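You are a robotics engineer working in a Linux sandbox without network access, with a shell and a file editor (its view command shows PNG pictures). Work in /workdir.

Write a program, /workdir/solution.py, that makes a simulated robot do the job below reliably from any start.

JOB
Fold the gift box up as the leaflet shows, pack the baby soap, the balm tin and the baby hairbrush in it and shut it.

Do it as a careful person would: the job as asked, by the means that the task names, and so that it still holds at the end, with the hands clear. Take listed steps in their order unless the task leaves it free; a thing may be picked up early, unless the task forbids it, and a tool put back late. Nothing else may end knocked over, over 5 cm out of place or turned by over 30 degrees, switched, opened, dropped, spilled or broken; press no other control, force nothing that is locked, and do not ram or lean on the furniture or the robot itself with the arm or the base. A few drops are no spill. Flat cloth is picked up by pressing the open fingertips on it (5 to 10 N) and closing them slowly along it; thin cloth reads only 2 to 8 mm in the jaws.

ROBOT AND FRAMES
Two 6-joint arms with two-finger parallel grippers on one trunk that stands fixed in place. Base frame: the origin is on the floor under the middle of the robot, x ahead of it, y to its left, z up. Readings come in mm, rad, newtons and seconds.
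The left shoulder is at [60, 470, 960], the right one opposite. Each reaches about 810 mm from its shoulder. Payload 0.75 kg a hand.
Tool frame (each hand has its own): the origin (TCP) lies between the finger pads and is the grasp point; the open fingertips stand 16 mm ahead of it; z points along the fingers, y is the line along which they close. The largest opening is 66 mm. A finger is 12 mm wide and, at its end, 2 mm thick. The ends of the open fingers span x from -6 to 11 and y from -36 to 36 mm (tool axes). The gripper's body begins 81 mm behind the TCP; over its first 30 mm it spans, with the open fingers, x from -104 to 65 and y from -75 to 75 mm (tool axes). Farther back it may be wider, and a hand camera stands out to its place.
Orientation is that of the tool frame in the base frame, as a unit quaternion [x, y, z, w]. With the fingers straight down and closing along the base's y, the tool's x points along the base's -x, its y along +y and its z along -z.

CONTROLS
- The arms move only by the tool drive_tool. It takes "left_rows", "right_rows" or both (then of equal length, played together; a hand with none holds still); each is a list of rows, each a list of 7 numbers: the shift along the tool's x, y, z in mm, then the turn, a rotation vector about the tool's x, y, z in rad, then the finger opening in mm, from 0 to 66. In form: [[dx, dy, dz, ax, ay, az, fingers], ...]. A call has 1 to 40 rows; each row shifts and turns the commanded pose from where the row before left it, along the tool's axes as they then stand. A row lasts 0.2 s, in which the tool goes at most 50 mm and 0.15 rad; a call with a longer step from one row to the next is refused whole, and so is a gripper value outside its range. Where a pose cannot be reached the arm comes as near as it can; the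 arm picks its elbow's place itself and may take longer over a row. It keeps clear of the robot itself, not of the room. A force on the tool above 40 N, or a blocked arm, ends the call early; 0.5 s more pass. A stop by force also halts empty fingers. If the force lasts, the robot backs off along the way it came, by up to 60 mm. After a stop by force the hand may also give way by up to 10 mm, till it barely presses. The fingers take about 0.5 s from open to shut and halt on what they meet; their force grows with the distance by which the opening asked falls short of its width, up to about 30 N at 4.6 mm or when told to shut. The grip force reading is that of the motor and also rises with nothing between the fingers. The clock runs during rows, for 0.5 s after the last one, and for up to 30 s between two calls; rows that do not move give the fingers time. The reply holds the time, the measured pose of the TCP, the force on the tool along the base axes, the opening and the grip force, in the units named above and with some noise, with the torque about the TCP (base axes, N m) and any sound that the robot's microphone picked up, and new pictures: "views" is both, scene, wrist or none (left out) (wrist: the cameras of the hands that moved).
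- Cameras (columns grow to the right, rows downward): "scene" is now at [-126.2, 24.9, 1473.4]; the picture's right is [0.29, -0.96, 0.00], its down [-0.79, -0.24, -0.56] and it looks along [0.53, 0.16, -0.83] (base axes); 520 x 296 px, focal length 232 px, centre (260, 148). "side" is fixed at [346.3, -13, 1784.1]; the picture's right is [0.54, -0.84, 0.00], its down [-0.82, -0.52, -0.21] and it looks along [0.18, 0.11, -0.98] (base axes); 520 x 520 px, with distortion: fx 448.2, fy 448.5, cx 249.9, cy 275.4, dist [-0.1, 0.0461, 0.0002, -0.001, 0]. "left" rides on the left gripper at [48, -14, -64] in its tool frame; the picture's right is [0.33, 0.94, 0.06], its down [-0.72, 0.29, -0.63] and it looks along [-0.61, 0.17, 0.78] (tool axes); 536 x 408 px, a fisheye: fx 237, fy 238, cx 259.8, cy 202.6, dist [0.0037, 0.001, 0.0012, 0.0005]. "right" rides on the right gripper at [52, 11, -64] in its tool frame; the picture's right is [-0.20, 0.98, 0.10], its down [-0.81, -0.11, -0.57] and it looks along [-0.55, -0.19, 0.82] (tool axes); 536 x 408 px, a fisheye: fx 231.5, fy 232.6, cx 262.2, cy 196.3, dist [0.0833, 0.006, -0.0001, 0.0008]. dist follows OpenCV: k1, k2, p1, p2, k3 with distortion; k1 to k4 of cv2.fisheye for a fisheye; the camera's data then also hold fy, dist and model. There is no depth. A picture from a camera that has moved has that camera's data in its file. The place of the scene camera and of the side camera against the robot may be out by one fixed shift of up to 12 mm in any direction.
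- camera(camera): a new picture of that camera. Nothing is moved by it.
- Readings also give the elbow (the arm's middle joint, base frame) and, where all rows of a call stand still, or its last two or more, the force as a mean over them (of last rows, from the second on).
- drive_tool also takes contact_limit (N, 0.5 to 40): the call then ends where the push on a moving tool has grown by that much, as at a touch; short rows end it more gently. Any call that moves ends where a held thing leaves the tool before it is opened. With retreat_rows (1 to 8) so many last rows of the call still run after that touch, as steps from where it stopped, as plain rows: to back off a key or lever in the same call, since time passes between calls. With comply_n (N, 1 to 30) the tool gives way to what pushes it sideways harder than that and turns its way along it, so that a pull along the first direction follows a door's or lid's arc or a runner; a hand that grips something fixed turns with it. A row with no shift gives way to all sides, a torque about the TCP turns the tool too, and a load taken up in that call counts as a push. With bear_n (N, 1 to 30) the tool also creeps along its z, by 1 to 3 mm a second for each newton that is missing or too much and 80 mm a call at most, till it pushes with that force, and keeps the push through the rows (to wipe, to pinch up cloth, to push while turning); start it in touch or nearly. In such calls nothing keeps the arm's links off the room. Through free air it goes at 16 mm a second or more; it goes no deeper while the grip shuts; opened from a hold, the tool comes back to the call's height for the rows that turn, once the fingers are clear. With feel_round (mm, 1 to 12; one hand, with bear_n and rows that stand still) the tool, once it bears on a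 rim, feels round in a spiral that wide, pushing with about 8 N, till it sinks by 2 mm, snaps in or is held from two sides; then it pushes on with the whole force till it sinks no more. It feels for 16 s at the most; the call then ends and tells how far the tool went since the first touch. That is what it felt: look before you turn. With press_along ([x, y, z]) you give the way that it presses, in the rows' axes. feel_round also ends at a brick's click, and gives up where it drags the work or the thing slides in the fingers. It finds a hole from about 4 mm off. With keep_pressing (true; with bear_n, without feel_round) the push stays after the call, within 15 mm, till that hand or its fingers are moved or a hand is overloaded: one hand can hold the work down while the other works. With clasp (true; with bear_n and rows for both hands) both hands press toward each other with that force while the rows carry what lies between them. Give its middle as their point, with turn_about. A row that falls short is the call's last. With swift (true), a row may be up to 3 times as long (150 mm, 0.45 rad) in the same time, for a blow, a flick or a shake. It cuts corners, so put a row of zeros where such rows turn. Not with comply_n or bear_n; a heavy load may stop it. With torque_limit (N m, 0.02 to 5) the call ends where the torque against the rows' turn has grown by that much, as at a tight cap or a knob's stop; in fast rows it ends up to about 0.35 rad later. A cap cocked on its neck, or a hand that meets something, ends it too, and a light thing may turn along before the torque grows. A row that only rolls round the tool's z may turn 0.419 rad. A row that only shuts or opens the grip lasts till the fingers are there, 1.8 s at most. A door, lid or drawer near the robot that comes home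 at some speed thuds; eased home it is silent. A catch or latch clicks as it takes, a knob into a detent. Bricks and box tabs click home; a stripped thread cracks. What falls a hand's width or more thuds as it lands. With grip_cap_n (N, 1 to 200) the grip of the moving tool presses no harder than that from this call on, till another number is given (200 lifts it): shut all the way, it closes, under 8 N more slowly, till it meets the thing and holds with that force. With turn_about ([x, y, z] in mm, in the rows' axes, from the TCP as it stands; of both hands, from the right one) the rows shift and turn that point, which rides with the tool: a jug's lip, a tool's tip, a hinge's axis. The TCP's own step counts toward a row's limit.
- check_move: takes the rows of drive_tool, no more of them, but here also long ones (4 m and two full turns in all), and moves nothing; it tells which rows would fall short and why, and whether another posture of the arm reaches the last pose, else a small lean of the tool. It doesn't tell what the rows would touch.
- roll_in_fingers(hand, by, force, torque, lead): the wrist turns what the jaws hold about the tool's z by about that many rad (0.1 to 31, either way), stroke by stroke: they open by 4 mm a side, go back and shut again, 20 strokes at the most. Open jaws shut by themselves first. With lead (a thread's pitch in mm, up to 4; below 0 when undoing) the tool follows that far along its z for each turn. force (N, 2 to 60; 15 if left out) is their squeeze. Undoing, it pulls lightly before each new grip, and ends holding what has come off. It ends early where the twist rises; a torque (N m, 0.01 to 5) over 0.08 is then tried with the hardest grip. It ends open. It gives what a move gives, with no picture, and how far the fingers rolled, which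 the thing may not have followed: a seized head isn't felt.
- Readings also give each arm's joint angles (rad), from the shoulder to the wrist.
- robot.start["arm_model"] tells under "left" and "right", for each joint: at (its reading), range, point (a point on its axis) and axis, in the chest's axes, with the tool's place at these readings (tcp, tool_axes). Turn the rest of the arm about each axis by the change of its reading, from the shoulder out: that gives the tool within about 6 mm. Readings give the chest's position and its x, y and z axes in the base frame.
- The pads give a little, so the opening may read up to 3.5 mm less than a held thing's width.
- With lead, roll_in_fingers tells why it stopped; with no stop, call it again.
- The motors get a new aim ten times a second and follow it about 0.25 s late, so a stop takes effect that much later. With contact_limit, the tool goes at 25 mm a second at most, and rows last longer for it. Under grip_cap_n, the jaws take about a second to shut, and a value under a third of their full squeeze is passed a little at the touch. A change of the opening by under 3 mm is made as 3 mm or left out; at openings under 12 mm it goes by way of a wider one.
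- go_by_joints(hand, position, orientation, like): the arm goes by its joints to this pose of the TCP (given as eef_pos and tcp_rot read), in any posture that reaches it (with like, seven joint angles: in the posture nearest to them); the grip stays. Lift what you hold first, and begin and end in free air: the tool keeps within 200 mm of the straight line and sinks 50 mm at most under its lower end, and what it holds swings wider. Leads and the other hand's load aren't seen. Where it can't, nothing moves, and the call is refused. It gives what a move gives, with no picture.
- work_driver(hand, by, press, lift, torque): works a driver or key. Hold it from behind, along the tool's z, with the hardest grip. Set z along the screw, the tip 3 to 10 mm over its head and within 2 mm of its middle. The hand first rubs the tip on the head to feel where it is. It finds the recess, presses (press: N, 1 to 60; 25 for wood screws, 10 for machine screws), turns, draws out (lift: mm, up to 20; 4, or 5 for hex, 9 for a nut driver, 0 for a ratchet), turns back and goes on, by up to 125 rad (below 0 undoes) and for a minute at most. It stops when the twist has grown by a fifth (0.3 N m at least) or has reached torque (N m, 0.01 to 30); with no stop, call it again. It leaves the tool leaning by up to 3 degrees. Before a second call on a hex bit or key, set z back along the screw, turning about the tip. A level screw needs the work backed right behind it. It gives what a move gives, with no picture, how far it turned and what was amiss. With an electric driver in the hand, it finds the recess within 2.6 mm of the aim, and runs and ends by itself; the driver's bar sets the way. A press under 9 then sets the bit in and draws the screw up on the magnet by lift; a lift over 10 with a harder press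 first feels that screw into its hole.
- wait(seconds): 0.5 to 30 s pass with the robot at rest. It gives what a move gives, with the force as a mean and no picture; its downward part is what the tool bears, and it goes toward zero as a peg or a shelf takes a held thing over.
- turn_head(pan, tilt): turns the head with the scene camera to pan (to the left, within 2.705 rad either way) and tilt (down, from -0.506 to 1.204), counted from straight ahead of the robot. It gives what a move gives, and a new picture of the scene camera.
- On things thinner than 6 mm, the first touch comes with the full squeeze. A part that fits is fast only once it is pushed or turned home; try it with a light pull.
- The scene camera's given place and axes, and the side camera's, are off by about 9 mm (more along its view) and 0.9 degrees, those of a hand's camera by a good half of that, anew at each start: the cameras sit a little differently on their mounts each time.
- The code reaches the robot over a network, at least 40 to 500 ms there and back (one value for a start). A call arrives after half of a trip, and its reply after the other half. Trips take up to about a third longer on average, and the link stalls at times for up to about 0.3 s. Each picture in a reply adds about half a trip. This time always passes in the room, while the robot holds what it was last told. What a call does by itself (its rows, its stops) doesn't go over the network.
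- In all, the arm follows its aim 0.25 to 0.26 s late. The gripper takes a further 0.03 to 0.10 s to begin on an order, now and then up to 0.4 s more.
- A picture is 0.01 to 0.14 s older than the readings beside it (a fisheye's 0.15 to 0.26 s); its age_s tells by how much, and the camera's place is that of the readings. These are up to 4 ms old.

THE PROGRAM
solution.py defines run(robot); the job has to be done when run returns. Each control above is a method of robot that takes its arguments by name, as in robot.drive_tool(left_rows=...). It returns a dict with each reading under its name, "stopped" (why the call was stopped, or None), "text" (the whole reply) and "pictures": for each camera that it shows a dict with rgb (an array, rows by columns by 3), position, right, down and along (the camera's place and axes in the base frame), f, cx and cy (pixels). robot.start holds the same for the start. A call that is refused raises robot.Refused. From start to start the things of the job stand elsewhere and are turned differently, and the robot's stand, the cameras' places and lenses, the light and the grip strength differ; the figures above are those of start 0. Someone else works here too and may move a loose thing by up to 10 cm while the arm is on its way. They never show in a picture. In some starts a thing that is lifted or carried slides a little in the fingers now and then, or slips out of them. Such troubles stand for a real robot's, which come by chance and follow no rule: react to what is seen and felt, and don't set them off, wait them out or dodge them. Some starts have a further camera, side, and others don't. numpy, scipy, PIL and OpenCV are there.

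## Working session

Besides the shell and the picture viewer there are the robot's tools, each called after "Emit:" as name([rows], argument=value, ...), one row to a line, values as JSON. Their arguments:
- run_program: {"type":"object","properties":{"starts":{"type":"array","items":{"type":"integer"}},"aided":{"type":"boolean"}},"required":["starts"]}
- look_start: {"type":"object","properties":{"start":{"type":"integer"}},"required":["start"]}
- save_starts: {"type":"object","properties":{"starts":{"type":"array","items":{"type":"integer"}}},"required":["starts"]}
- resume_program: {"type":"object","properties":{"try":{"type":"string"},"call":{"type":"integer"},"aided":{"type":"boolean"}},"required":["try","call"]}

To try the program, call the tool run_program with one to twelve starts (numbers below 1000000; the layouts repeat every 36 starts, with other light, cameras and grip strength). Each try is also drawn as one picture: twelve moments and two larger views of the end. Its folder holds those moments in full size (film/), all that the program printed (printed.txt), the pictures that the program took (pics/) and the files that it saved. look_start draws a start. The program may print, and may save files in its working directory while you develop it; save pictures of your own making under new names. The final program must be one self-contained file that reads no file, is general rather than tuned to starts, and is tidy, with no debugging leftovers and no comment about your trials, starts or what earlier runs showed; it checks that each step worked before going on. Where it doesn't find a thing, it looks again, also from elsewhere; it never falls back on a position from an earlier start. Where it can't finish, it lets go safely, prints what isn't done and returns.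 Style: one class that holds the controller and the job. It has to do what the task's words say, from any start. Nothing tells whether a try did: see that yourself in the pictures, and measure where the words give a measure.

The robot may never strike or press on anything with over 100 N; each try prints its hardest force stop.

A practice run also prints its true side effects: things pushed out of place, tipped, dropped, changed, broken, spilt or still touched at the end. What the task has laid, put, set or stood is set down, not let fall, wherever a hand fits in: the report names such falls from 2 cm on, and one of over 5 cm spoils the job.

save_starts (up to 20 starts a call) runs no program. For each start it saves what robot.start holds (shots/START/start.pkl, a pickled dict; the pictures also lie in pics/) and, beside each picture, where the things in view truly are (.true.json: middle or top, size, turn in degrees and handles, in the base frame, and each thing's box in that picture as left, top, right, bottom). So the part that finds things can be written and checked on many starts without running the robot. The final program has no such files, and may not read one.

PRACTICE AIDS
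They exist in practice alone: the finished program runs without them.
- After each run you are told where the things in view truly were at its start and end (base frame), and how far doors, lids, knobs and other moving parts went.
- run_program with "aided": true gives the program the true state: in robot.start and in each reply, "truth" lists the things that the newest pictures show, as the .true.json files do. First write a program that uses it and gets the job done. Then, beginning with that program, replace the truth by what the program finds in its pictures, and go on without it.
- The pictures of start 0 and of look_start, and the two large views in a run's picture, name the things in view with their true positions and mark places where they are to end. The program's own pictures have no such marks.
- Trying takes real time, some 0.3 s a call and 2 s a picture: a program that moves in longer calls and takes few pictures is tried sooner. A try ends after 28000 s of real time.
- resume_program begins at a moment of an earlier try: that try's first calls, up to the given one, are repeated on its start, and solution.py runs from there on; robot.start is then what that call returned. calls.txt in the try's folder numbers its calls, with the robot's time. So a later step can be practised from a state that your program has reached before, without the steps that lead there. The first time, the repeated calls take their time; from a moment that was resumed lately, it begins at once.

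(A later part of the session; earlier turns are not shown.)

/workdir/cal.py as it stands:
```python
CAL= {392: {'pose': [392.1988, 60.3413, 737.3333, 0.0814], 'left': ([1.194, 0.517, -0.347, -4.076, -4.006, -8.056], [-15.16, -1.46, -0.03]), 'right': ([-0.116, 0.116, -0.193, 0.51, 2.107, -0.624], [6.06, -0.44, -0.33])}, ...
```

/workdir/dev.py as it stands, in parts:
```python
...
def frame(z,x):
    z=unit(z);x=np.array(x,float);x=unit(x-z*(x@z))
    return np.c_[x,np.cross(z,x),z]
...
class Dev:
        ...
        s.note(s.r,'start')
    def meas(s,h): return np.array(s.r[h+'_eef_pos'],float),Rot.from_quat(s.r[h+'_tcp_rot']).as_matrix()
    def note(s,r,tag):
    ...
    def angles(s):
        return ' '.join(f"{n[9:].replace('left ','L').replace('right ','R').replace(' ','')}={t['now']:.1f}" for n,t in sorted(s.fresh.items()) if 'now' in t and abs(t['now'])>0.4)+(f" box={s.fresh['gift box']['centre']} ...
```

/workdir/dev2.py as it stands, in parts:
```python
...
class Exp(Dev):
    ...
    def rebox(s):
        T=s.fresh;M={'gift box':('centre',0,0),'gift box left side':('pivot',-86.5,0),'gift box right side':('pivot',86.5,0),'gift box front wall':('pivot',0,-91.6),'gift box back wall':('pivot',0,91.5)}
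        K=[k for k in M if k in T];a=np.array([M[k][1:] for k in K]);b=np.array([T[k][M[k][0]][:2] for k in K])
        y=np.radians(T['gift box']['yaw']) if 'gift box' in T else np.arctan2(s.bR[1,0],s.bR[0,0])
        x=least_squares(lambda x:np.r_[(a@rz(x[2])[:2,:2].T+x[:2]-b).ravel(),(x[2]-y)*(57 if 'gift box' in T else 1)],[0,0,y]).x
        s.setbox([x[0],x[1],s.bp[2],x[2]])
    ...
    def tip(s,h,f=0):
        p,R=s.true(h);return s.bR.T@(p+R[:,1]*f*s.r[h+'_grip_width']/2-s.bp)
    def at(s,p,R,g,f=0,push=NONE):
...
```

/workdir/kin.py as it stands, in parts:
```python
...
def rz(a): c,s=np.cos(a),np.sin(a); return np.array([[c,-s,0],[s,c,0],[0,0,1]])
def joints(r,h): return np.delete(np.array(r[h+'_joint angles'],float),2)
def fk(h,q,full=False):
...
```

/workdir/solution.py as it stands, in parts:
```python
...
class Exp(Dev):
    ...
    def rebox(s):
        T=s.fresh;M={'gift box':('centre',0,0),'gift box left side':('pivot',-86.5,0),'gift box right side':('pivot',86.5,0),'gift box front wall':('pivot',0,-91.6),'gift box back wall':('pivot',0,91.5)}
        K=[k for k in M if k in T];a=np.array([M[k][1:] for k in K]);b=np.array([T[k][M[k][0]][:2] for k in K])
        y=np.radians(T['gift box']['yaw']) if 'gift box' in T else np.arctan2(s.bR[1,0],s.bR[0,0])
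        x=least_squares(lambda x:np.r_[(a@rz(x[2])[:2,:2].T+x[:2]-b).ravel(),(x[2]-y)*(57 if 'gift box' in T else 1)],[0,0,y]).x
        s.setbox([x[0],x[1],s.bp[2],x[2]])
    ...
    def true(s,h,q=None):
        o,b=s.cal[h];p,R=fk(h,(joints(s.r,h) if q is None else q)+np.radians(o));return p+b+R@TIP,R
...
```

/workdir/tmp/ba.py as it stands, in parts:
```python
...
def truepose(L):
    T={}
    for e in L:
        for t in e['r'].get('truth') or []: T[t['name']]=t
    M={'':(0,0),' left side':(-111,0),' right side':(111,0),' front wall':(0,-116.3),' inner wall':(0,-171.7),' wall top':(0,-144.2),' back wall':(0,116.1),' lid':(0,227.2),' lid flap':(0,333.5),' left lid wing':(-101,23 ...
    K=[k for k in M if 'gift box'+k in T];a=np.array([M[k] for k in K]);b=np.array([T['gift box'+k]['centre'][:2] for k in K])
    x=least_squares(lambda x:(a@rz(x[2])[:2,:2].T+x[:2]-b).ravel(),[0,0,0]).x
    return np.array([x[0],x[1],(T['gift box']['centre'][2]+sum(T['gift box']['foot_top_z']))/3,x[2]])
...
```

```bash
cd /workdir
mkdir -p src && cat > src/a_geom.py <<'EOF'
"""Folds a roll-end gift box, packs three things in it and shuts it, with two soft arms.

Lengths are in mm, forces in N and hinge angles in degrees. The box frame has its origin in
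the middle of the box's floor, y toward the lid and z up.
"""
from collections import namedtuple
from itertools import product

import cv2
import numpy as np
from scipy.ndimage import map_coordinates
from scipy.optimize import least_squares
from scipy.spatial import cKDTree
from scipy.spatial.distance import cdist
from scipy.spatial.transform import Rotation

X, Y, Z = np.eye(3)
ZERO = np.zeros(3)

# The arms.
ARMS = ("left", "right")
OTHER = {"left": "right", "right": "left"}
MIRROR = {"left": -1.0, "right": 1.0}
SHOULDER = {"left": np.array([60.0, 470, 960]), "right": np.array([60.0, -470, 960])}
UPPER_ARM, FOREARM, HAND, CRANK = np.hypot(300, 59.55), 300.0, 199.74, np.arctan2(59.55, 300)
JOINT_LOW = np.array([-1.6, -1.2, 0.55, -2.3, 0.25, -2.9])    # off the stops and the singular postures
JOINT_HIGH = np.array([1.9, 1.17, 2.9, 2.3, 2.1, 2.9])
STIFFNESS = np.array([70, 265, 270, 80, 90, 40]) * 1e3        # N mm per rad
PARKED = np.array([0.25, -0.55, 2.0, 0.0, 1.6, 0.0])
TIP = np.array([3.5, 0.0, 16.0])                              # between the fingers' ends, tool frame
PLATE_EDGE, PLATE_TOP = 195.0, 835.0                          # the plate that carries the arms

# Where the fingertips are to be, how the hand is turned and opened, and how it pushes there.
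Way = namedtuple("Way", "tip rot grip push", defaults=(0.0, ZERO))
Panel = namedtuple("Panel", "parent hinge axis outline")


def mirrored(outline):
    return [(-x, y) for x, y in outline[::-1]]


def whole(half):
    return half + mirrored(half)


# The blank.
CARD = 1.5
SIDE = [(86.5, -88.2), (135.5, -88.2), (135.5, 88.2), (86.5, 88.2)]
FRONT_EAR = [(90.5, -147.3), (123.5, -147.3), (133.6, -127.4), (133.6, -88.2), (90.5, -88.2)]
BACK_EAR = [(90.5, 88.2), (133.6, 88.2), (133.6, 126.1), (123.5, 146.1), (90.5, 146.1)]
WING = [(82, 147.5), (96.6, 153.7), (108.8, 167.3), (122.8, 192.9), (122.8, 292.6), (82, 309)]
PANELS = {
    "floor": Panel(None, None, None, whole([(86.5, -91.6), (86.5, 91.5)])),
    "left side": Panel("floor", -86.5 * X, Y, mirrored(SIDE)),
    "right side": Panel("floor", 86.5 * X, -Y, SIDE),
    "left front ear": Panel("left side", -88.2 * Y, -X, mirrored(FRONT_EAR)),
    "right front ear": Panel("right side", -88.2 * Y, -X, FRONT_EAR),
    "left back ear": Panel("left side", 88.2 * Y, X, mirrored(BACK_EAR)),
    "right back ear": Panel("right side", 88.2 * Y, X, BACK_EAR),
    "front wall": Panel("floor", -91.6 * Y, -X, whole([(87.5, -140.7), (87.5, -91.6)])),
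    "wall top": Panel("front wall", -140.7 * Y, -X, whole([(84, -147.5), (84, -140.7)])),
    "inner wall": Panel("wall top", -147.5 * Y, -X, whole(
        [(29.8, -193.6), (31.8, -196.5), (63.3, -196.5), (65.3, -193.6), (80.8, -193.6), (83.6, -147.5)])),
    "back wall": Panel("floor", 91.5 * Y, X, whole([(87.5, 91.5), (87.5, 140.5)])),
    "lid": Panel("back wall", 140.5 * Y, X, whole([(82, 140.5), (82, 315.9)])),
    "left wing": Panel("lid", -82 * X, Y, mirrored(WING)),
    "right wing": Panel("lid", 82 * X, -Y, WING),
    "flap": Panel("lid", 313.8 * Y, X, whole([(77.8, 313.8), (65.1, 356)])),
}


def unit(v):
    return v / (np.linalg.norm(v, axis=-1, keepdims=True) + 1e-12)


def spin(axis, angle):
    """Rotation matrices about a unit axis, for one angle in rad or an array of them."""
    k = np.array([[0, -axis[2], axis[1]], [axis[2], 0, -axis[0]], [-axis[1], axis[0], 0]])
    angle = np.asarray(angle)[..., None, None]
    return np.eye(3) + np.sin(angle) * k + (1 - np.cos(angle)) * (k @ k)


def turn(axis, degrees):
    return spin(axis, np.radians(degrees))


def rotvec(matrix):
    return Rotation.from_matrix(matrix).as_rotvec()


def bearing(v):
    return np.degrees(np.arctan2(v[1], v[0]))


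def pointing(heading, lean=0.0, sway=0.0, roll=0.0):
    """Fingers down, with their ends leant toward a heading and swayed to its left, rolled about themselves."""
    return turn(Z, heading) @ turn(Y, -lean) @ turn(X, sway) @ turn(Z, roll) @ np.diag([-1.0, 1, -1])


def forward(arm, q):
    """TCP, tool axes, joint places and joint axes for joint angles q of shape (..., 6)."""
    m, q = MIRROR[arm], np.moveaxis(q, -1, 0)
    waist = spin(Z, m * q[0])
    elbow = SHOULDER[arm] + (waist @ spin(Y, q[1] + CRANK))[..., 2] * UPPER_ARM
    fore = waist @ spin(Y, q[1] + q[2]) @ spin(Z, m * q[3])
    wrist = elbow + fore[..., 2] * FOREARM
    rot = fore @ spin(Y, q[4]) @ spin(Z, m * q[5])
    shoulder = np.broadcast_to(SHOULDER[arm], wrist.shape)
    places = np.stack([shoulder, shoulder, elbow, wrist, wrist, wrist], -2)
    axes = np.stack([m * waist[..., 2], waist[..., 1], waist[..., 1],
                     m * fore[..., 2], fore[..., 1], m * rot[..., 2]], -2)
    return wrist + rot[..., 2] * HAND, rot, places, axes


def inverse(arm, tcp, rot):
    """Joint angles, elbow up and wrist bent down; a pose out of reach gives a straight elbow."""
    m, d = MIRROR[arm], tcp - rot[..., 2] * HAND - SHOULDER[arm]
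    span = np.linalg.norm(d, axis=-1)
    waist, slope = np.arctan2(d[..., 1], d[..., 0]), np.arccos(d[..., 2] / span)
    upper = slope - np.arccos(np.clip((UPPER_ARM ** 2 + span ** 2 - FOREARM ** 2) / (2 * UPPER_ARM * span), -1, 1))
    fore = slope + np.arccos(np.clip((FOREARM ** 2 + span ** 2 - UPPER_ARM ** 2) / (2 * FOREARM * span), -1, 1))
    w = np.swapaxes(spin(Z, waist) @ spin(Y, fore), -1, -2) @ rot
    return np.stack([m * waist, upper - CRANK, fore - upper + CRANK, m * np.arctan2(w[..., 1, 2], w[..., 0, 2]),
                     np.arccos(np.clip(w[..., 2, 2], -1, 1)), m * np.arctan2(w[..., 2, 1], -w[..., 2, 0])], -1)


def hand_balls():
    """Balls that cover a hand: x, y, z, radius, and the share of the opening by which y grows."""
    balls = [(3.5 - 0.07 * d, s * (0.8 + 0.2 * d), 16 - d, 3.5 + 0.27 * d, s / 2)
             for d in (8, 20, 36, 56, 80) for s in (-1, 1)]
    balls += [(-7, s * 20, -92, 27, s / 2) for s in (-1, 1)]
    balls += [(-7, y, -100, 30, 0) for y in (-36, 0, 36)]
    balls += [(-82, 0, -104, 31, 0), (-50, 0, -112, 22, 0), (52, 0, -74, 27, 0),
              (0, 0, -135, 38, 0), (0, 0, -190, 38, 0)]
    return np.array(balls)


HAND_BALLS = hand_balls()
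FINGER_BALLS = 8                                              # the first balls, which may touch the work
FOREARM_BALLS = np.linspace(0.15, 1, 6)[:, None]
RADII = np.r_[HAND_BALLS[:, 3], np.full(len(FOREARM_BALLS), 38.0)]


def panel_frames(pose, angles):
    """For each panel the rotation and shift that take its flat outline to where it now is."""
    frames = {"floor": (spin(Z, pose[3]), np.array(pose[:3], float))}
    for name, panel in list(PANELS.items())[1:]:
        rot, shift = frames[panel.parent]
        fold = turn(panel.axis, angles.get(name, 0.0))
        frames[name] = (rot @ fold, shift + rot @ (panel.hinge - fold @ panel.hinge))
    return frames


def card_distance(points, frames):
    """Distance from points to the nearest of these panels, each taken as a rectangle."""
    nearest = np.full(points.shape[:-1], np.inf)
    for name, (rot, shift) in frames.items():
        outline = np.pad(PANELS[name].outline, ((0, 0), (0, 1)))
        local = (points - shift) @ rot
        nearest = np.minimum(nearest, np.linalg.norm(local - np.clip(local, outline.min(0), outline.max(0)), axis=-1))
    return nearest


class Setback(Exception):
    """A step did not go as planned."""

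EOF
cat > src/c_ctrl.py <<'EOF'

class GiftBoxJob:
    """The controller of the two arms, and the job."""

    def __init__(self, robot):
        self.robot, self.reading = robot, robot.start
        self.offsets = {arm: np.zeros(6) for arm in ARMS}     # true joint angles less the read ones
        self.shift = {arm: np.zeros(3) for arm in ARMS}       # true place of the arm less the stated one
        self.slack = {arm: np.array([[-2, -15, -9, -3, -4, -3], [2, 9, 5, 3, 4, 3]]) * 1e-3 for arm in ARMS}
        self.grip = {arm: float(np.clip(self.reading[arm + "_grip_width"], 0, 66)) for arm in ARMS}
        self.aim, self.push, self.trim, self.sense, self.command = {}, {}, {}, {}, {}
        for arm in ARMS:
            self.take_over(arm)
        self.pose = None                                      # the box: x, y, z and yaw in rad
        self.angles = {name: 0.0 for name in PANELS}
        self.things = {}
        self.leaflet = np.zeros((0, 3))

    # ---- Where the arms are

    def joints(self, arm):
        return np.delete(np.array(self.reading[arm + "_joint angles"], float), 2)

    def take_over(self, arm):
        """Go on from where the arm is measured to be."""
        self.aim[arm], self.push[arm] = self.joints(arm), ZERO
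        self.trim[arm], self.sense[arm] = np.zeros(6), np.zeros(6)
        self.command[arm] = (np.array(self.reading[arm + "_eef_pos"], float),
                             Rotation.from_quat(self.reading[arm + "_tcp_rot"]).as_matrix())

    def fingertips(self, arm, q=None):
        """The true place of the fingertips and the true tool axes, now or at read joint angles q."""
        tcp, rot, _, _ = forward(arm, (self.joints(arm) if q is None else q) + self.offsets[arm])
        return tcp + rot @ TIP + self.shift[arm], rot

    def solve(self, arm, tip, rot):
        return inverse(arm, tip - rot @ TIP - self.shift[arm], rot) - self.offsets[arm]

    def in_room(self, way):
        rot = spin(Z, self.pose[3])
        return Way(self.pose[:3] + rot @ way.tip, rot @ way.rot, way.grip, rot @ way.push)

    def in_box(self, point):
        return (point - self.pose[:3]) @ spin(Z, self.pose[3])

    # ---- Driving the soft joints

    def drive(self, steps, **options):
        """Play steps (joint angles, opening, push, trim), leading each joint by its load and its friction."""
        count = max(len(s) for s in steps.values())
        for first in range(0, count, 40):
            rows = {arm + "_rows": [self.row(arm, *s[min(i, len(s) - 1)]) for i in range(first, min(count, first + 40))]
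                    for arm, s in steps.items()}
            self.reading = self.robot.drive_tool(**rows, **options)
            if self.reading["stopped"]:
                for arm in ARMS:
                    if arm in steps or arm + " hand" in self.reading["stopped"]:
                        self.take_over(arm)
                raise Setback(self.reading["stopped"])

    def row(self, arm, q, grip, push, trim):
        tcp, rot, places, axes = forward(arm, q)
        load = np.cross(axes, tcp + rot @ TIP - places) @ push / STIFFNESS
        self.sense[arm] = np.clip(self.sense[arm] + (q - self.aim[arm]) / 0.0015, -1, 1)
        self.aim[arm], self.grip[arm], self.push[arm], self.trim[arm] = q, grip, push, trim
        low, high = self.slack[arm]
        tcp, rot, _, _ = forward(arm, q + load + trim + low + (high - low) * (self.sense[arm] + 1) / 2)
        place, axes = self.command[arm]
        step, twist = (tcp - place) @ axes, rotvec(axes.T @ rot)
        step, twist = step / max(1, np.linalg.norm(step) / 49.5), twist / max(1, np.linalg.norm(twist) / 0.149)
        self.command[arm] = place + axes @ step, axes @ Rotation.from_rotvec(twist).as_matrix()
        return [*map(float, step), *map(float, twist), float(np.clip(grip, 0, 66))]

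    def steps(self, arm, ways, pace, keep_trim):
        tip, rot = self.fingertips(arm, self.aim[arm])
        push, steps = self.push[arm], []
        for way in map(self.in_room, ways):
            twist = rotvec(rot.T @ way.rot)
            count = int(np.ceil(max(np.linalg.norm(way.tip - tip) / pace, np.linalg.norm(twist) / 0.08,
                                    np.linalg.norm(way.push - push) / 4, 1)))
            for t in np.arange(1, count + 1) / count:
                q = self.solve(arm, tip + t * (way.tip - tip), rot @ Rotation.from_rotvec(t * twist).as_matrix())
                steps.append((q, way.grip, push + t * (way.push - push)))
            tip, rot, push = way.tip, way.rot, way.push
        fade = np.linspace(1, float(keep_trim), len(steps) + 1)[1:]
        return [(*step, share * self.trim[arm]) for step, share in zip(steps, fade)]

    def move(self, ways, pace=25.0, keep_trim=False, **options):
        """Take one hand or both in straight lines through ways given in the box frame."""
        self.drive({arm: self.steps(arm, w, pace, keep_trim) for arm, w in ways.items()}, **options)

    def miss(self, arm):
        """From where the fingertips are meant to be to where they are, along the box's axes."""
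        return (self.fingertips(arm)[0] - self.fingertips(arm, self.aim[arm])[0]) @ spin(Z, self.pose[3])

    def settle(self, arm, within=1.2, tries=3):
        """In free air: learn the joints' friction from how far they lag, and make up for it."""
        for left in range(tries, -1, -1):
            lag, sense = self.aim[arm] - self.joints(arm), self.sense[arm]
            for j in np.flatnonzero(abs(sense) == 1):
                self.slack[arm][int(sense[j] > 0), j] += 0.7 * np.clip(lag[j], -0.01, 0.01)
            if not left or np.linalg.norm(self.miss(arm)) < within:
                return
            self.sense[arm] = np.where(abs(lag) > 0.001, np.sign(lag), sense)
            self.drive({arm: [(self.aim[arm], self.grip[arm], self.push[arm], self.trim[arm])]})

    def track(self, arm, ways, pace=5.0):
        """Follow ways against a load that is not known well, trimming the joints by their lag after each."""
        for way in ways:
            self.move({arm: [way]}, pace, keep_trim=True)
            self.trim[arm] = np.clip(self.trim[arm] + 0.7 * (self.aim[arm] - self.joints(arm)), -0.05, 0.05)

    # ---- Choosing postures and routes

    def balls(self, arm, q, grip):
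        tcp, rot, places, _ = forward(arm, q + self.offsets[arm])
        local = HAND_BALLS[:, :3] + np.asarray(grip)[..., None, None] * HAND_BALLS[:, 4:] * Y
        elbow, wrist = places[..., 2:3, :], places[..., 3:4, :]
        hand = tcp[..., None, :] + local @ np.swapaxes(rot, -1, -2)
        return np.concatenate([hand, wrist + FOREARM_BALLS * (elbow - wrist)], -2) + self.shift[arm]

    def clearance(self, balls, panels=(), touching=True):
        """Room between each ball and the table, the robot's plate, the leaflet, loose things and these panels."""
        over = np.stack([balls[..., 0] - PLATE_EDGE, balls[..., 2] - PLATE_TOP], -1)
        room = np.linalg.norm(np.maximum(over, 0), axis=-1) + np.minimum(over.max(-1), 0)
        clutter = np.vstack([self.leaflet] + [thing.points() for thing in self.things.values()])
        if len(clutter):
            room = np.minimum(room, cKDTree(clutter).query(balls, distance_upper_bound=90)[0])
        frames = panel_frames(self.pose, self.angles)
        work = np.minimum(balls[..., 2] - self.pose[2], card_distance(balls, {name: frames[name] for name in panels}))
        if touching:
            work[..., :FINGER_BALLS] += 25
        return np.minimum(room, work) - RADII

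    def standing(self, but=()):
        """The panels that are off the table, but for these and what hangs on them."""
        frames, names, skipped = panel_frames(self.pose, self.angles), [], set(but)
        for name, panel in PANELS.items():
            if panel.parent in skipped:
                skipped.add(name)
            if name not in skipped and frames[name][0][2, 2] < 0.99:
                names.append(name)
        return names

    def rate(self, arm, options, panels):
        """Costs of options (own cost, ways, details) for an arm, infinite where one can't be done; and its balls."""
        rot = spin(Z, self.pose[3])
        tips = np.array([[way.tip for way in option[1]] for option in options]) @ rot.T + self.pose[:3]
        q = self.solve(arm, tips, rot @ np.array([[way.rot for way in option[1]] for option in options]))
        spare = np.minimum(q - JOINT_LOW, JOINT_HIGH - q).min((1, 2))
        able = np.flatnonzero((spare > 0) & (abs(np.diff(q, axis=1)).max((1, 2), initial=0) < 2))
        if not len(able):
            return []
        balls = self.balls(arm, q[able], [[way.grip for way in options[i][1]] for i in able])
        room = self.clearance(balls, panels).min((1, 2))
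        costs = np.array([options[i][0] for i in able]) + crowding(room) + 40 * np.maximum(0.15 - spare[able], 0)
        return [(costs[i], options[able[i]], balls[i]) for i in np.argsort(costs) if np.isfinite(costs[i])]

    def choose(self, options, panels=(), arms=ARMS):
        """The best arm and option for a step that one hand does alone."""
        best = [(*rated[0][:2], arm) for arm in arms if (rated := self.rate(arm, options, panels))]
        if not best:
            raise Setback("out of reach")
        _, option, arm = min(best, key=lambda b: b[0])
        return arm, option

    def holds(self, arm, spots):
        """Options for pressing shut fingers on one of these spots."""
        options = []
        for spot in spots:
            heading = bearing(np.r_[spot, 0] - self.in_box(SHOULDER[arm]))
            rots = turn(Z, heading) @ HOLD_TURNS
            for rot, cost in zip(rots, HOLD_COSTS):
                tip = np.r_[spot, CARD / 2 + overhang(rot)]
                options.append((cost, [Way(tip + 70 * Z, rot), Way(tip, rot)], None))
        return options

    def pair(self, options, spots, moving):
        """The best (cost, working arm, its option, the other's hold) for a step that moves a panel."""
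        best = (np.inf,)
        for arm in ARMS:
            works = self.rate(arm, options, self.standing(but=[moving]))
            holds = works and self.rate(OTHER[arm], self.holds(OTHER[arm], spots), self.standing())
            if not holds:
                continue
            hold_costs = np.array([hold[0] for hold in holds])
            hold_spots = np.array([hold[1][1][1].tip for hold in holds])
            hold_balls = np.array([hold[2][1] for hold in holds]).reshape(-1, 3)
            for cost, option, balls in works[:30]:
                if cost + hold_costs[0] >= best[0]:
                    break
                gaps = (cdist(hold_balls, balls.reshape(-1, 3)) - np.tile(RADII, len(balls))).min(1)
                total = cost + hold_costs + crowding((gaps.reshape(-1, len(RADII)) - RADII).min(1) - 5)
                total += option[2].hold_cost(hold_spots)
                if total.min() < best[0]:
                    best = (total.min(), arm, option[2], holds[total.argmin()][1][1])
        return best

    def route(self, arm, stops):
        path, last = [], self.aim[arm]
        for q in stops:
            tcp, rot, _, _ = forward(arm, np.linspace(last, q, 11))
            fastest = max(np.linalg.norm(np.diff(tcp, axis=0), axis=1).max() / 40,
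                          np.linalg.norm(rotvec(np.swapaxes(rot[:-1], 1, 2) @ rot[1:]), axis=1).max() / 0.135)
            path += list(np.linspace(last, q, int(max(10 * fastest, abs(q - last).max() / 0.2)) + 2)[1:])
            last = q
        return np.array(path)

    def travel(self, arm, goal, grip=None):
        """Go through free air to joint angles, over the top or by the parking place where the direct way is tight."""
        grip = self.grip[arm] if grip is None else grip
        other = self.balls(OTHER[arm], self.joints(OTHER[arm]), self.grip[OTHER[arm]])

        def raised(q, by):
            return q - [0, by, 0, 0, 0, 0]

        def room(path):
            balls = self.balls(arm, path, np.full(len(path), max(grip, self.grip[arm])))
            apart = (np.linalg.norm(balls[:, :, None] - other, axis=-1) - RADII).min(-1) - RADII
            return np.minimum(self.clearance(balls, self.standing(), touching=False), apart).min(1)

        routes = [[goal]] + [[raised(self.aim[arm], by), *via, raised(goal, by), goal]
                             for via in ([], [PARKED]) for by in (0.15, 0.3, 0.5)] + [[PARKED, goal]]
        paths = [self.route(arm, stops) for stops in routes]
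        enough = min(35, room(np.array([self.aim[arm], goal])).min() - 3)
        path = max(paths, key=lambda p: min(room(p).min(), enough) - 0.01 * len(p))
        self.drive({arm: [(q, grip, ZERO, np.zeros(6)) for q in path]})

    def reach(self, arm, way):
        way = self.in_room(way)
        self.travel(arm, self.solve(arm, way.tip, way.rot), way.grip)

    def park(self, arm):
        if abs(self.aim[arm] - PARKED).max() > 0.05:
            self.travel(arm, PARKED)
EOF
cat >> src/a_geom.py <<'EOF'

def overhang(rot):
    """How far the lowest corner of a fingertip lies below the middle of its inner edge."""
    return 4.85 * abs(rot[2, 0]) + 1.56 * abs(rot[2, 1])


def crowding(room):
    """The cost of having only so much room."""
    return np.where(room > 3, (np.maximum(30 - room, 0) / 8) ** 2, np.inf)


HOLD_POSTURES = np.array(list(product((0, 15, 30, 42, 52), (-25, 0, 25), range(-135, 136, 45)))).T
HOLD_TURNS = pointing(0, *HOLD_POSTURES)
HOLD_COSTS = (HOLD_POSTURES[0] / 35) ** 2 + (HOLD_POSTURES[1] / 30) ** 2 + (HOLD_POSTURES[2] / 150) ** 2

EOF
cat > tmp/val.py <<'EOF'
import glob,pickle,types
exec(''.join(open(f'/workdir/{n}.py').read() for n in ('src/a_geom','src/c_ctrl','cal')))
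for run in ('011','012'):
    L=pickle.load(open(glob.glob(f'/workdir/runs/{run}*')[0]+'/log.pkl','rb'))
    j=GiftBoxJob(types.SimpleNamespace(start=L[0]['r']));c=CAL[440]
    for a in ARMS: j.offsets[a]=np.radians(c[a][0]);j.shift[a]=np.array(c[a][1])
    for i,e in enumerate(L):
        if 'left_eef_pos' in e['r'] and i>50:
            j.reading=e['r'];b=[j.balls(a,j.joints(a),e['r'][a+'_grip_width']) for a in ARMS]
            d=cdist(*b)-RADII-RADII[:,None];print(i,round(d.min()),np.unravel_index(d.argmin(),d.shape)[0],np.unravel_index(d.argmin(),d.shape)[1],round(np.linalg.norm(e['r']['left_force'])),end=' | ')
    print()
print(forward('left',PARKED)[0])
EOF
python3 tmp/val.py
```

```text
51 101 5 14 1 | 52 101 5 14 3 | 53 102 5 14 11 | 54 97 5 14 11 | 57 100 5 14 4 | 60 99 5 15 3 | 63 8 11 15 2 | 66 22 11 15 2 | 69 -6 11 15 4 | 72 24 11 15 3 | 75 -10 11 15 5 | 78 24 11 15 4 | 81 -13 11 15 7 | 84 24 11 15 3 | 87 24 11 15 3 | 
51 71 7 15 3 | 54 69 7 15 3 | 57 1 11 15 3 | 60 15 11 15 3 | 63 -5 11 15 10 | 66 17 11 15 2 | 69 -8 11 15 16 | 72 22 11 15 3 | 75 -7 11 15 23 | 78 30 11 15 3 | 81 30 11 15 4 | 
[ 263.51493015  418.03410674 1084.13145717]
```

```bash
cd /workdir && python3 - <<'EOF'
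s=open('src/c_ctrl.py').read()
s=s.replace("def pair(self, options, spots, moving):","def pair(self, options, spots, moving, strain=None):")
s=s.replace("                total += option[2].hold_cost(hold_spots)\n","                if strain:\n                    total += strain(option[2], hold_spots)\n")
s=s.replace("[thing.points() for thing in self.things.values()]","[outline_of(thing) for thing in self.things.values()]")
open('src/c_ctrl.py','w').write(s)
EOF
cat >> src/a_geom.py <<'EOF'
# A finger's way round the crease of a panel that starts flat on the table.
Fold = namedtuple("Fold", "hinge out width torque rot")
CREASE_TORQUE = 1.5                                           # N mm for each mm of crease
FOLD_GRIP = 34.0
# Middle of the crease, way out, width, length of the crease, places along the edge, spots to hold.
FLAT_FOLDS = {
    "left side": (-86.5 * X, -X, 49, 176, [-70, -35, 0, 35, 70], list(product((20, 50), range(-70, 71, 35)))),
    "right side": (86.5 * X, X, 49, 176, [-70, -35, 0, 35, 70], list(product((-20, -50), range(-70, 71, 35)))),
    "inner wall": (-144 * Y, -Y, 49.6, 168, [-15, 15], list(product((-30, 0, 30), (-108,)))),
    "left wing": (-82 * X + 243 * Y, -X, 40.8, 162, [-38, 0, 38], list(product((20, 50), range(180, 301, 30)))),
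    "right wing": (82 * X + 243 * Y, X, 40.8, 162, [-38, 0, 38], list(product((-20, -50), range(180, 301, 30)))),
    "flap": (313.8 * Y, Y, 42.2, 156, [-35, 0, 35], list(product((-35, 0, 35), (200, 225)))),
}


def on_arc(fold, angle, radius, thrust=0.0, bending=1.0, lift=0.0, press=0.0):
    """The way that has the outer finger at this angle and radius, thrusting at the crease and bending it."""
    c, s = np.cos(np.radians(angle)), np.sin(np.radians(angle))
    radial, ahead = c * fold.out + s * Z, c * Z - s * fold.out
    outward = fold.rot[:, 1] * np.sign(fold.rot[:, 1] @ fold.out)
    height = overhang(fold.rot) - c * CARD / 2 + lift
    return Way(fold.hinge + radius * radial + height * Z - outward * FOLD_GRIP / 2, fold.rot, FOLD_GRIP,
               bending * fold.torque / radius * ahead - thrust * radial - press * Z)

EOF
cat > src/e_fold.py <<'EOF'

    # ---- Folding

    def hold_down(self, arm, hold, force):
        above, down = hold
        self.reach(arm, above)
        self.move({arm: [down._replace(tip=down.tip + 7 * Z)]})
        self.settle(arm, within=2.5)
        down = down._replace(push=-force * Z)
        self.move({arm: [down]}, pace=4)
        return down

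    def withdraw(self, arm, by=70.0):
        """Ease off where the hand is, then lift it."""
        tip, rot = self.fingertips(arm)
        here = Way(self.in_box(tip), spin(Z, -self.pose[3]) @ rot, self.grip[arm])
        self.move({arm: [here, here._replace(tip=here.tip + 10 * Z), here._replace(tip=here.tip + by * Z)]})

    def plan_flat_fold(self, name, angle=165):
        middle, out, width, length, places, spots = FLAT_FOLDS[name]
        along, options = np.cross(Z, out), []
        for place, lean, sway, roll in product(places, (9, 18), (-32, -16, 0, 16, 32), (-90, 90)):
            fold = Fold(middle + place * along, out, width, CREASE_TORQUE * length,
                        pointing(bearing(-out), lean, sway, roll))
            ways = [on_arc(fold, 0, width + 9, lift=lift) for lift in (60, 0)]
            ways += [on_arc(fold, a, width - 10) for a in (angle / 2, angle)] + [on_arc(fold, 70, width, lift=50)]
            options.append(((sway / 22) ** 2 + (lean < 10) * 0.3, ways, fold))
        return self.pair(options, spots, name, lambda fold, held: ((held - fold.hinge) @ along / 25) ** 2)

    def raise_edge(self, arm, fold, held, angle, thrust):
        """Catch a flat panel's edge with a fingertip and carry it up by friction, far enough for it to stay ajar."""
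        edge, clear = fold.width - 0.5, fold.width + 8
        self.move({arm: [on_arc(fold, 0, clear, bending=0, lift=6)]})
        self.settle(arm)
        self.move({arm: [on_arc(fold, 0, clear, bending=0, press=4), on_arc(fold, 0, edge, 6, 0, press=5)]}, pace=3)
        self.move({arm: [on_arc(fold, 0, edge, thrust, 0, press=6)],
                   OTHER[arm]: [held._replace(push=held.push + 0.5 * thrust * fold.out)]}, pace=3)
        self.note("edge", arm)
        self.move({arm: [on_arc(fold, a, edge, thrust, min(1, 0.3 + a / 25)) for a in range(0, angle + 1, 5)]}, pace=3)
        self.note("up", arm)
        slipped = self.miss(arm) @ turn(np.cross(fold.out, Z), angle) @ fold.out < -7
        self.move({arm: [on_arc(fold, angle - 10, edge, thrust / 2, 0.5), on_arc(fold, angle - 15, clear, bending=0)],
                   OTHER[arm]: [held]}, pace=4)
        return not slipped

    def fold_flat_panel(self, name, angle):
        _, arm, fold, hold = self.plan_flat_fold(name)
        print(_, arm, fold.hinge, fold.rot[:, 2], hold[1].tip, hold[1].rot[:, 2])
        self.park(arm)
        held = self.hold_down(OTHER[arm], hold, 18)
        self.reach(arm, on_arc(fold, 0, fold.width + 9, lift=60))
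        if not any(self.raise_edge(arm, fold, held, 45, thrust) for thrust in (18, 21, 24)):
            raise Setback(f"the {name} keeps slipping off the finger")
        self.note("ajar", arm)
        radius = fold.width - 11
        self.move({arm: [on_arc(fold, 3, fold.width + 6, bending=0)]}, pace=8)
        self.settle(arm, tries=1)
        self.move({arm: [on_arc(fold, 5, fold.width - 6, bending=0)]}, pace=5)
        self.note("under", arm)
        for a in np.linspace(25, angle, 8):
            self.track(arm, [on_arc(fold, a, radius)])
            self.note(str(int(a)), arm)
        self.track(arm, [on_arc(fold, angle, radius)])
        self.note("end", arm)
        self.move({arm: [on_arc(fold, a, radius, bending=max(0, (a - 90) / 80)) for a in np.linspace(angle, 70, 6)[1:]]}, pace=8)
        self.withdraw(arm, 55)
        self.withdraw(OTHER[arm])
EOF
cat > src/aid.py <<'EOF'

import pickle, time
np.set_printoptions(precision=2, suppress=True, linewidth=200)
exec(open('/workdir/cal.py').read())
class Logged:
    def __init__(s, robot): s.robot=robot; s.start=robot.start; s.Refused=robot.Refused; s.log=[dict(tag='start',r=robot.start)]
    def __getattr__(s, name):
        def call(**k):
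            r=getattr(s.robot,name)(**k); s.log.append(dict(tag=name,r=r))
            if name=='drive_tool':
                for l in r['text'].split('\n'):
                    if 'reach' in l or 'short' in l or 'sound' in l or 'heard' in l: print('   !',len(s.log)-1,l[:200])
            return r
        return call
def tname(n): return n[9:].replace('lid wing','wing').replace('lid flap','flap')
class Aided(GiftBoxJob):
    def __init__(s, robot, resume=None):
        super().__init__(Logged(robot))
        if resume:
            import glob
            L=pickle.load(open(glob.glob(f'/workdir/runs/{resume[0]}*')[0]+'/log.pkl','rb'))
            s.__dict__.update(eval([e for e in L if e['tag']==resume[1] and 'state' in e][-1]['state'],{**globals(),'array':np.array}))
            return
        x=[t for t in robot.start['truth'] if t['name']=='gift box'][0]['centre'][0]
        c=CAL[min(CAL,key=lambda k:abs(k-x))]; s.pose=np.array(c['pose'])
        for a in ARMS: s.offsets[a]=np.radians(c[a][0]); s.shift[a]=np.array(c[a][1])
    def mark(s, tag):
        with np.printoptions(precision=9,threshold=99999):
            s.robot.log[-1].update(tag=tag,state=repr({k:v for k,v in s.__dict__.items() if k not in('robot','reading','T')}))
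        print('== mark',tag,len(s.robot.log)-1)
    def note(s, tag, arm=None, cams=None):
        s.T={}
        for c in cams or [arm or 'scene']:
            s.T.update({t['name']:t for t in s.robot.camera(camera=c)['truth']}); s.robot.log[-1]['tag']=tag
        I=lambda a:','.join('%.0f'%x for x in a); R=spin(Z,s.pose[3]); b=s.T.get('gift box')
        print(f'#{len(s.robot.log)-1}',tag,*[f"{a[0]}:m({I(s.miss(a))}) F({I(np.array(s.reading[a+'_force'])@R)})" for a in ([arm,OTHER[arm]] if arm else [])],
              *[f"{tname(n).replace('left ','L').replace('right ','R').replace(' ','')}={t['now']:.0f}" for n,t in sorted(s.T.items()) if 'now' in t and abs(t['now']-s.angles[tname(n)])>1.5],
              f"box({I(s.in_box(b['centre']))},{b['yaw']-np.degrees(s.pose[3]):.0f},t{b['tilt']})" if b and (abs(s.in_box(b['centre'])).max()>1.5 or b['tilt'] or abs(b['yaw']-np.degrees(s.pose[3]))>1) else '')
    def look(s, tag='look'):
        s.note(tag,cams=['scene','side']); T=s.T
        M={'gift box':('centre',0,0),'gift box left side':('pivot',-86.5,0),'gift box right side':('pivot',86.5,0),'gift box front wall':('pivot',0,-91.6),'gift box back wall':('pivot',0,91.5)}
        K=[k for k in M if k in T];a=np.array([M[k][1:] for k in K]);b=np.array([T[k][M[k][0]][:2] for k in K])
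        y=np.radians(T['gift box']['yaw']) if 'gift box' in T else s.pose[3]
        s.pose[[0,1,3]]=least_squares(lambda x:np.r_[(a@spin(Z,x[2])[:2,:2].T+x[:2]-b).ravel(),(x[2]-y)*(57 if 'gift box' in T else 1)],[0,0,y]).x
        s.angles.update({tname(n):t['now'] for n,t in T.items() if 'now' in t}); s.mark(tag)
    def save(s): pickle.dump(s.robot.log,open('log.pkl','wb'))
EOF
cat > mk2.sh <<'EOF'
cat src/a_geom.py src/c_ctrl.py src/e_fold.py src/aid.py $1 > solution.py
EOF
cat > x.py <<'EOF'
def run(robot):
    j=Aided(robot)
    try:
        for a in ARMS: j.park(a)
        j.fold_flat_panel('right side',160); j.look('s1')
        j.fold_flat_panel('left side',160); j.look('s2')
    finally: j.save()
EOF
sh mk2.sh x.py
cat > dry.py <<'EOF'
# kinematic dry run of solution.py: python3 dry.py START
import sys,pickle,json,time,os
exec(open('/workdir/solution.py').read());os.chdir('/workdir/tmp')
class Fake:
    Refused=RuntimeError
    def __init__(s,n):
        s.start=pickle.load(open(f'/workdir/shots/{n}/start.pkl','rb'));import glob
        T=json.load(open(glob.glob(f'/workdir/shots/{n}/pics/*scene*.true.json')[0]));s.start['truth']=T if isinstance(T,list) else T['things']
        s.r=dict(s.start);s.rows=0
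    def drive_tool(s,**k):
        r=s.r=dict(s.r);r['stopped']=None;r['text']=''
        for a in ARMS:
            p=np.array(r[a+'_eef_pos']);R=Rotation.from_quat(r[a+'_tcp_rot']).as_matrix()
            for w in k.get(a+'_rows',[]): p=p+R@w[:3];R=R@Rotation.from_rotvec(w[3:6]).as_matrix();r[a+'_grip_width']=w[6];s.rows+=1
            r[a+'_eef_pos']=p;r[a+'_tcp_rot']=Rotation.from_matrix(R).as_quat();r[a+'_joint angles']=np.insert(inverse(a,p,R),2,0)
        return r
    def camera(s,camera): return s.start
f=Fake(int(sys.argv[1]));t=time.time();run(f);print('cpu',time.time()-t,'rows',f.rows)
EOF
export OMP_NUM_THREADS=1; python3 dry.py 32 | cut -c1-150
```

```text
5.194834538464228 left [86.5 35.   0. ] [-0.13 -0.53 -0.84] [-50.     0.     3.17] [ 0.36  0.35 -0.87]
#15 edge l:m(-68,-30,-20) F(-1,1,0) r:m(14,-41,-33) F(-1,0,-0) 
#17 up l:m(-63,-25,-22) F(-1,1,0) r:m(14,-41,-33) F(-1,0,-0) 
#22 edge l:m(-79,-35,-21) F(-1,1,0) r:m(19,-45,-32) F(-1,0,-0) 
#24 up l:m(-72,-27,-27) F(-1,1,0) r:m(19,-45,-32) F(-1,0,-0) 
#29 edge l:m(-90,-40,-23) F(-1,1,0) r:m(24,-49,-31) F(-1,0,-0) 
#31 up l:m(-80,-28,-31) F(-1,1,0) r:m(24,-49,-31) F(-1,0,-0) Traceback (most recent call last):
  File "/workdir/dry.py", line 18, in <module>
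    f=Fake(int(sys.argv[1]));t=time.time();run(f);print('cpu',time.time()-t,'rows',f.rows)
                                           ~~~^^^
  File "<string>", line 559, in run
  File "<string>", line 494, in fold_flat_panel
Setback: the right side keeps slipping off the finger
```

Emit:
run_program(starts=[32], aided=true)

```text
start 32: the program crashed; ended at 130 s after 76 calls; force stops 0; side effects: gift box is still touched; picture: runs/019_start32/film.png
truly, at the start (base frame, mm): gift box middle [457.0, 95.0, 740.0], turned 14.0 degrees; baby soap middle [346.0, -157.0, 750.0], turned 79.0 degrees; gift box inside top [457.0, 97.0, 741.0], turned 14.0 degrees; balm tin middle [319.0, -75.0, 748.0], turned 162.0 degrees; baby hairbrush middle [639.0, -236.0, 748.0], turned 158.0 degrees; gift box left side middle [349.0, 68.0, 740.0], turned to 0.0 degrees (shut 90.0, open 0.0); gift box left back ear middle [322.0, 181.0, 740.0], turned to 0.0 degrees (shut 90.0, open 0.0); gift box left front ear middle [378.0, -46.0, 740.0], turned to -0.0 degrees (shut 90.0, open 0.0); gift box inner wall middle [498.0, -72.0, 740.0], turned to 0.0 degrees (shut 90.0, open 0.0); gift box back wall middle [429.0, 208.0, 740.0], turned to -0.0 degrees (shut 90.0, open 0.0); gift box front wall middle [485.0, -18.0, 740.0], turned to -0.0 degrees (shut 90.0, open 0.0); gift box wall top middle [492.0, -45.0, 740.0], turned to -0.0 degrees (shut 90.0, open 0.0); gift box right side middle [565.0, 122.0, 740.0], turned to 0.0 degrees (shut 90.0, open 0.0); gift box left lid wing middle [304.0, 294.0, 740.0], turned to 0.0 degrees (shut 90.0, open 0.0); gift box lid middle [402.0, 315.0, 740.0], turned to 0.0 degrees (shut 90.0, open 0.0); gift box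 right back ear middle [537.0, 234.0, 740.0], turned to 0.0 degrees (shut 90.0, open 0.0)
truly, at the end (base frame, mm): gift box middle [478.0, 100.0, 740.0], turned 24.0 degrees; baby soap middle [346.0, -157.0, 750.0], turned 79.0 degrees; gift box inside top [477.0, 101.0, 741.0], turned 24.0 degrees; balm tin middle [319.0, -75.0, 748.0], turned 162.0 degrees; baby hairbrush middle [639.0, -236.0, 748.0], turned 158.0 degrees; gift box right side middle [559.0, 136.0, 764.0], turned to 84.0 degrees (shut 90.0, open 0.0); gift box left side middle [376.0, 55.0, 740.0], turned to 0.0 degrees (shut 90.0, open 0.0); gift box left front ear middle [424.0, -52.0, 740.0], turned to 0.0 degrees (shut 90.0, open 0.0); gift box back wall middle [431.0, 206.0, 740.0], turned to 0.0 degrees (shut 90.0, open 0.0); gift box front wall middle [525.0, -6.0, 740.0], turned to 0.1 degrees (shut 90.0, open 0.0); gift box right back ear middle [520.0, 244.0, 763.0], turned to -16.1 degrees (shut 90.0, open 0.0); gift box right front ear middle [614.0, 33.0, 763.0], turned to -16.1 degrees (shut 90.0, open 0.0); gift box left back ear middle [330.0, 161.0, 740.0], turned to 0.1 degrees (shut 90.0, open 0.0); gift box wall top middle [536.0, -32.0, 740.0], turned to -0.0 degrees (shut 90.0, open 0.0); gift box inner wall middle [548.0, -57.0, 740.0], turned to 0.0 degrees (shut 90.0, open 0.0); gift box lid middle [386.0, 308.0, 740.0], turned to -0.0 degrees (shut 90.0, open 0.0)
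truly, parts that move: gift box left side turns from 90 (shut) to 0 (open) degrees: 0 at the start, 0 to 0.1 on the way, 0 at the end; gift box left back ear turns from 90 (shut) to 0 (open) degrees: 0 at the start, 0 to 0.1 on the way, 0.1 at the end; gift box left front ear turns from 90 (shut) to 0 (open) degrees: -0 at the start, -0 to -0 on the way, 0 at the end; gift box inner wall turns from 90 (shut) to 0 (open) degrees: 0 at the start, 0 to 0 on the way, 0 at the end; gift box back wall turns from 90 (shut) to 0 (open) degrees: -0 at the start, -0 to -0 on the way, 0 at the end; gift box front wall turns from 90 (shut) to 0 (open) degrees: -0 at the start, -0 to 0.2 on the way, 0.1 at the end; gift box wall top turns from 90 (shut) to 0 (open) degrees: -0 at the start, -0 to -0 on the way, -0 at the end; gift box right side turns from 90 (shut) to 0 (open) degrees: 0 at the start, 0 to 147.8 on the way, 84 at the end
5.194834538464228 left [86.5 35.   0. ] [-0.13 -0.53 -0.84] [-50.     0.     3.17] [ 0.36  0.35 -0.87]
#14 edge l:m(-1,-1,-0) F(21,-3,0) r:m(0,-2,-1) F(-19,-9,27) 
#16 up l:m(0,2,-2) F(17,1,5) r:m(-0,-0,-0) F(-17,-7,26) Rside=42 box(0,2,0,1,t0)
#18 ajar l:m(-2,1,-3) F(-2,2,1) r:m(1,0,-0) F(-7,-6,27) Rside=19 box(0,2,0,1,t0)
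#21 under l:m(3,-1,-0) F(6,-3,-2) r:m(0,1,-1) F(-5,-5,24) Rside=18 box(0,2,0,1,t0)
#23 25 l:m(4,-1,4) F(8,-2,-3) r:m(0,1,-1) F(-5,-4,25) Rside=38 box(0,2,0,1,t0)
#25 44 l:m(1,-2,3) F(8,-3,-2) r:m(0,1,-1) F(-4,-4,24) Rside=53 box(1,3,0,1,t0)
#27 63 l:m(-1,-2,4) F(9,-2,1) r:m(0,1,-1) F(-4,-5,23) Rside=71 box(1,3,0,1,t0)
#29 82 l:m(-5,-2,-2) F(8,-2,1) r:m(0,1,-1) F(-4,-3,23) Rside=92 box(1,3,0,1,t0)
#31 102 l:m(-7,-2,-4) F(7,-3,1) r:m(0,1,-1) F(-4,-4,23) Rside=116 box(1,3,0,1,t0)
#33 121 l:m(-3,-1,-4) F(7,-3,1) r:m(0,1,-1) F(-4,-4,23) Rside=130 box(1,3,0,1,t0)
#35 140 l:m(4,-0,3) F(7,-5,2) r:m(0,1,-1) F(-4,-2,23) Rbackear=-2 Rfrontear=-2 Rside=136 box(1,3,0,1,t0)
#37 160 l:m(9,-1,8) F(2,1,17) r:m(1,1,-1) F(-3,-2,22) Rbackear=-18 Rfrontear=-18 Rside=143 box(1,3,0,1,t0)
#39 end l:m(6,-1,6) F(6,-2,16) r:m(1,1,-1) F(-3,-2,25) Rbackear=-30 Rfrontear=-30 Rside=148 box(1,3,0,1,t0)
#44 s1 Rbackear=-16 Rfrontear=-16 Rside=84 box(1,3,0,1,t0)
== mark s1 44
5.653881408035881 right [-86.5 -35.    0. ] [ 0.13  0.53 -0.84] [50.    0.    1.92] [ 0.15 -0.21 -0.97]
#58 edge r:m(0,-1,-0) F(-24,-4,11) l:m(0,3,1) F(9,1,24) 
#60 up r:m(48,-44,0) F(-0,-0,-1) l:m(2,4,1) F(6,2,22) box(10,-1,0,4,t0)
#65 edge r:m(17,-14,-1) F(-18,-2,5) l:m(2,4,-0) F(11,2,18) box(15,-2,0,6,t0)
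#67 up r:m(54,-52,-1) F(1,-0,-2) l:m(2,4,0) F(7,3,26) box(17,-3,0,7,t0)
#73 edge r:m(29,-23,-1) F(-20,-4,8) l:m(2,4,1) F(13,2,19) box(21,-3,0,9,t0)
#75 up r:m(60,-59,-2) F(-0,-1,-1) l:m(1,5,1) F(9,3,27) box(21,-3,0,9,t0)
Traceback (most recent call last):
  File "solution.py", line 560, in run
    j.fold_flat_panel('left side',160); j.look('s2')
    ~~~~~~~~~~~~~~~~~^^^^^^^^^^^^^^^^^
  File "solution.py", line 494, in fold_flat_panel
    raise Setback(f"the {name} keeps slipping off the finger")
<run_path>.Setback: the left side keeps slipping off the finger
```

```bash
cd /workdir
sed -i 's/^CARD = 1.5/CARD = 3.0/; s/^CREASE_TORQUE = 1.5/CREASE_TORQUE = 1.2/' src/a_geom.py
python3 - <<'EOF'
s=open('/workdir/src/e_fold.py').read()
s=s.replace("for thrust in (18, 21, 24)","for thrust in (13, 16)").replace("hold, 18)","hold, 19)").replace("0.5 * thrust * fold.out","0.55 * thrust * fold.out")
s+='''
    def plan_ear(self, name, angle=134):
        side = PANELS[name].parent
        sx, sy = np.sign(PANELS[side].hinge[0]), np.sign(PANELS[name].hinge[1])
        slant = np.radians(self.angles[side])
        up = np.array([sx * np.cos(slant), 0, np.sin(slant)])
        inward = np.array([-sx * np.sin(slant), 0, np.cos(slant)])
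        corner, options = PANELS[side].hinge + PANELS[name].hinge + 47 * up, []
        sweep = np.radians(np.linspace(min(self.angles[name], 60) - 34, angle, 8))
        for heading, lean, roll in [(0, 0, r) for r in range(0, 360, 45)] + list(
                product(range(0, 360, 45), (15, 30), range(0, 360, 45))):
            rot = pointing(heading, lean, 0, roll)
            ways = [Way(corner + 39 * (np.cos(a) * sy * Y + np.sin(a) * inward) - 20 * rot[:, 2] / rot[2, 2], rot, 0.0,
                        (i > 0) * 1.5 * (np.cos(a) * inward - np.sin(a) * sy * Y)) for i, a in enumerate(sweep)]
            ways = [Way(ways[0].tip + 50 * Z, rot), *ways]
            options.append(((lean / 25) ** 2, [ways[i] for i in (0, 1, 3, 5, 8)], ways))
        spots = list(product((-45, 0, 45), -sy * np.array([0, 50, 116, 170])))
        return self.pair(options, spots, name, lambda _, held: (held[:, 1] / 110) ** 2)

    def fold_ear(self, name):
        _, arm, ways, hold = self.plan_ear(name)
        print(_, arm, ways[0].rot[:, 2], hold[1].tip, hold[1].rot[:, 2])
        self.park(arm)
        self.hold_down(OTHER[arm], hold, 14)
        self.reach(arm, ways[0])
        self.settle(arm, within=2.5)
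        self.move({arm: ways[1:2]}, pace=15)
        self.move({arm: ways[2:-3]}, pace=8)
        self.track(arm, ways[-3:] + ways[-1:], pace=7)
        self.note("ear", arm)
        self.move({arm: [way._replace(push=ZERO) for way in ways[-2:-6:-1]]}, pace=12)
        self.withdraw(arm, 55)
        self.withdraw(OTHER[arm])
'''
open('/workdir/src/e_fold.py','w').write(s)
EOF
cat > x.py <<'EOF'
def run(robot):
    j=Aided(robot)
    try:
        for a in ARMS: j.park(a)
        j.fold_flat_panel('right side',150); j.look('s1')
        j.fold_flat_panel('left side',150); j.look('s2')
        for n in ('left front ear','right front ear','left back ear','right back ear'):
            j.fold_ear(n); j.look(n)
    finally: j.save()
EOF
sh mk2.sh x.py
```

```text
(no output)
```

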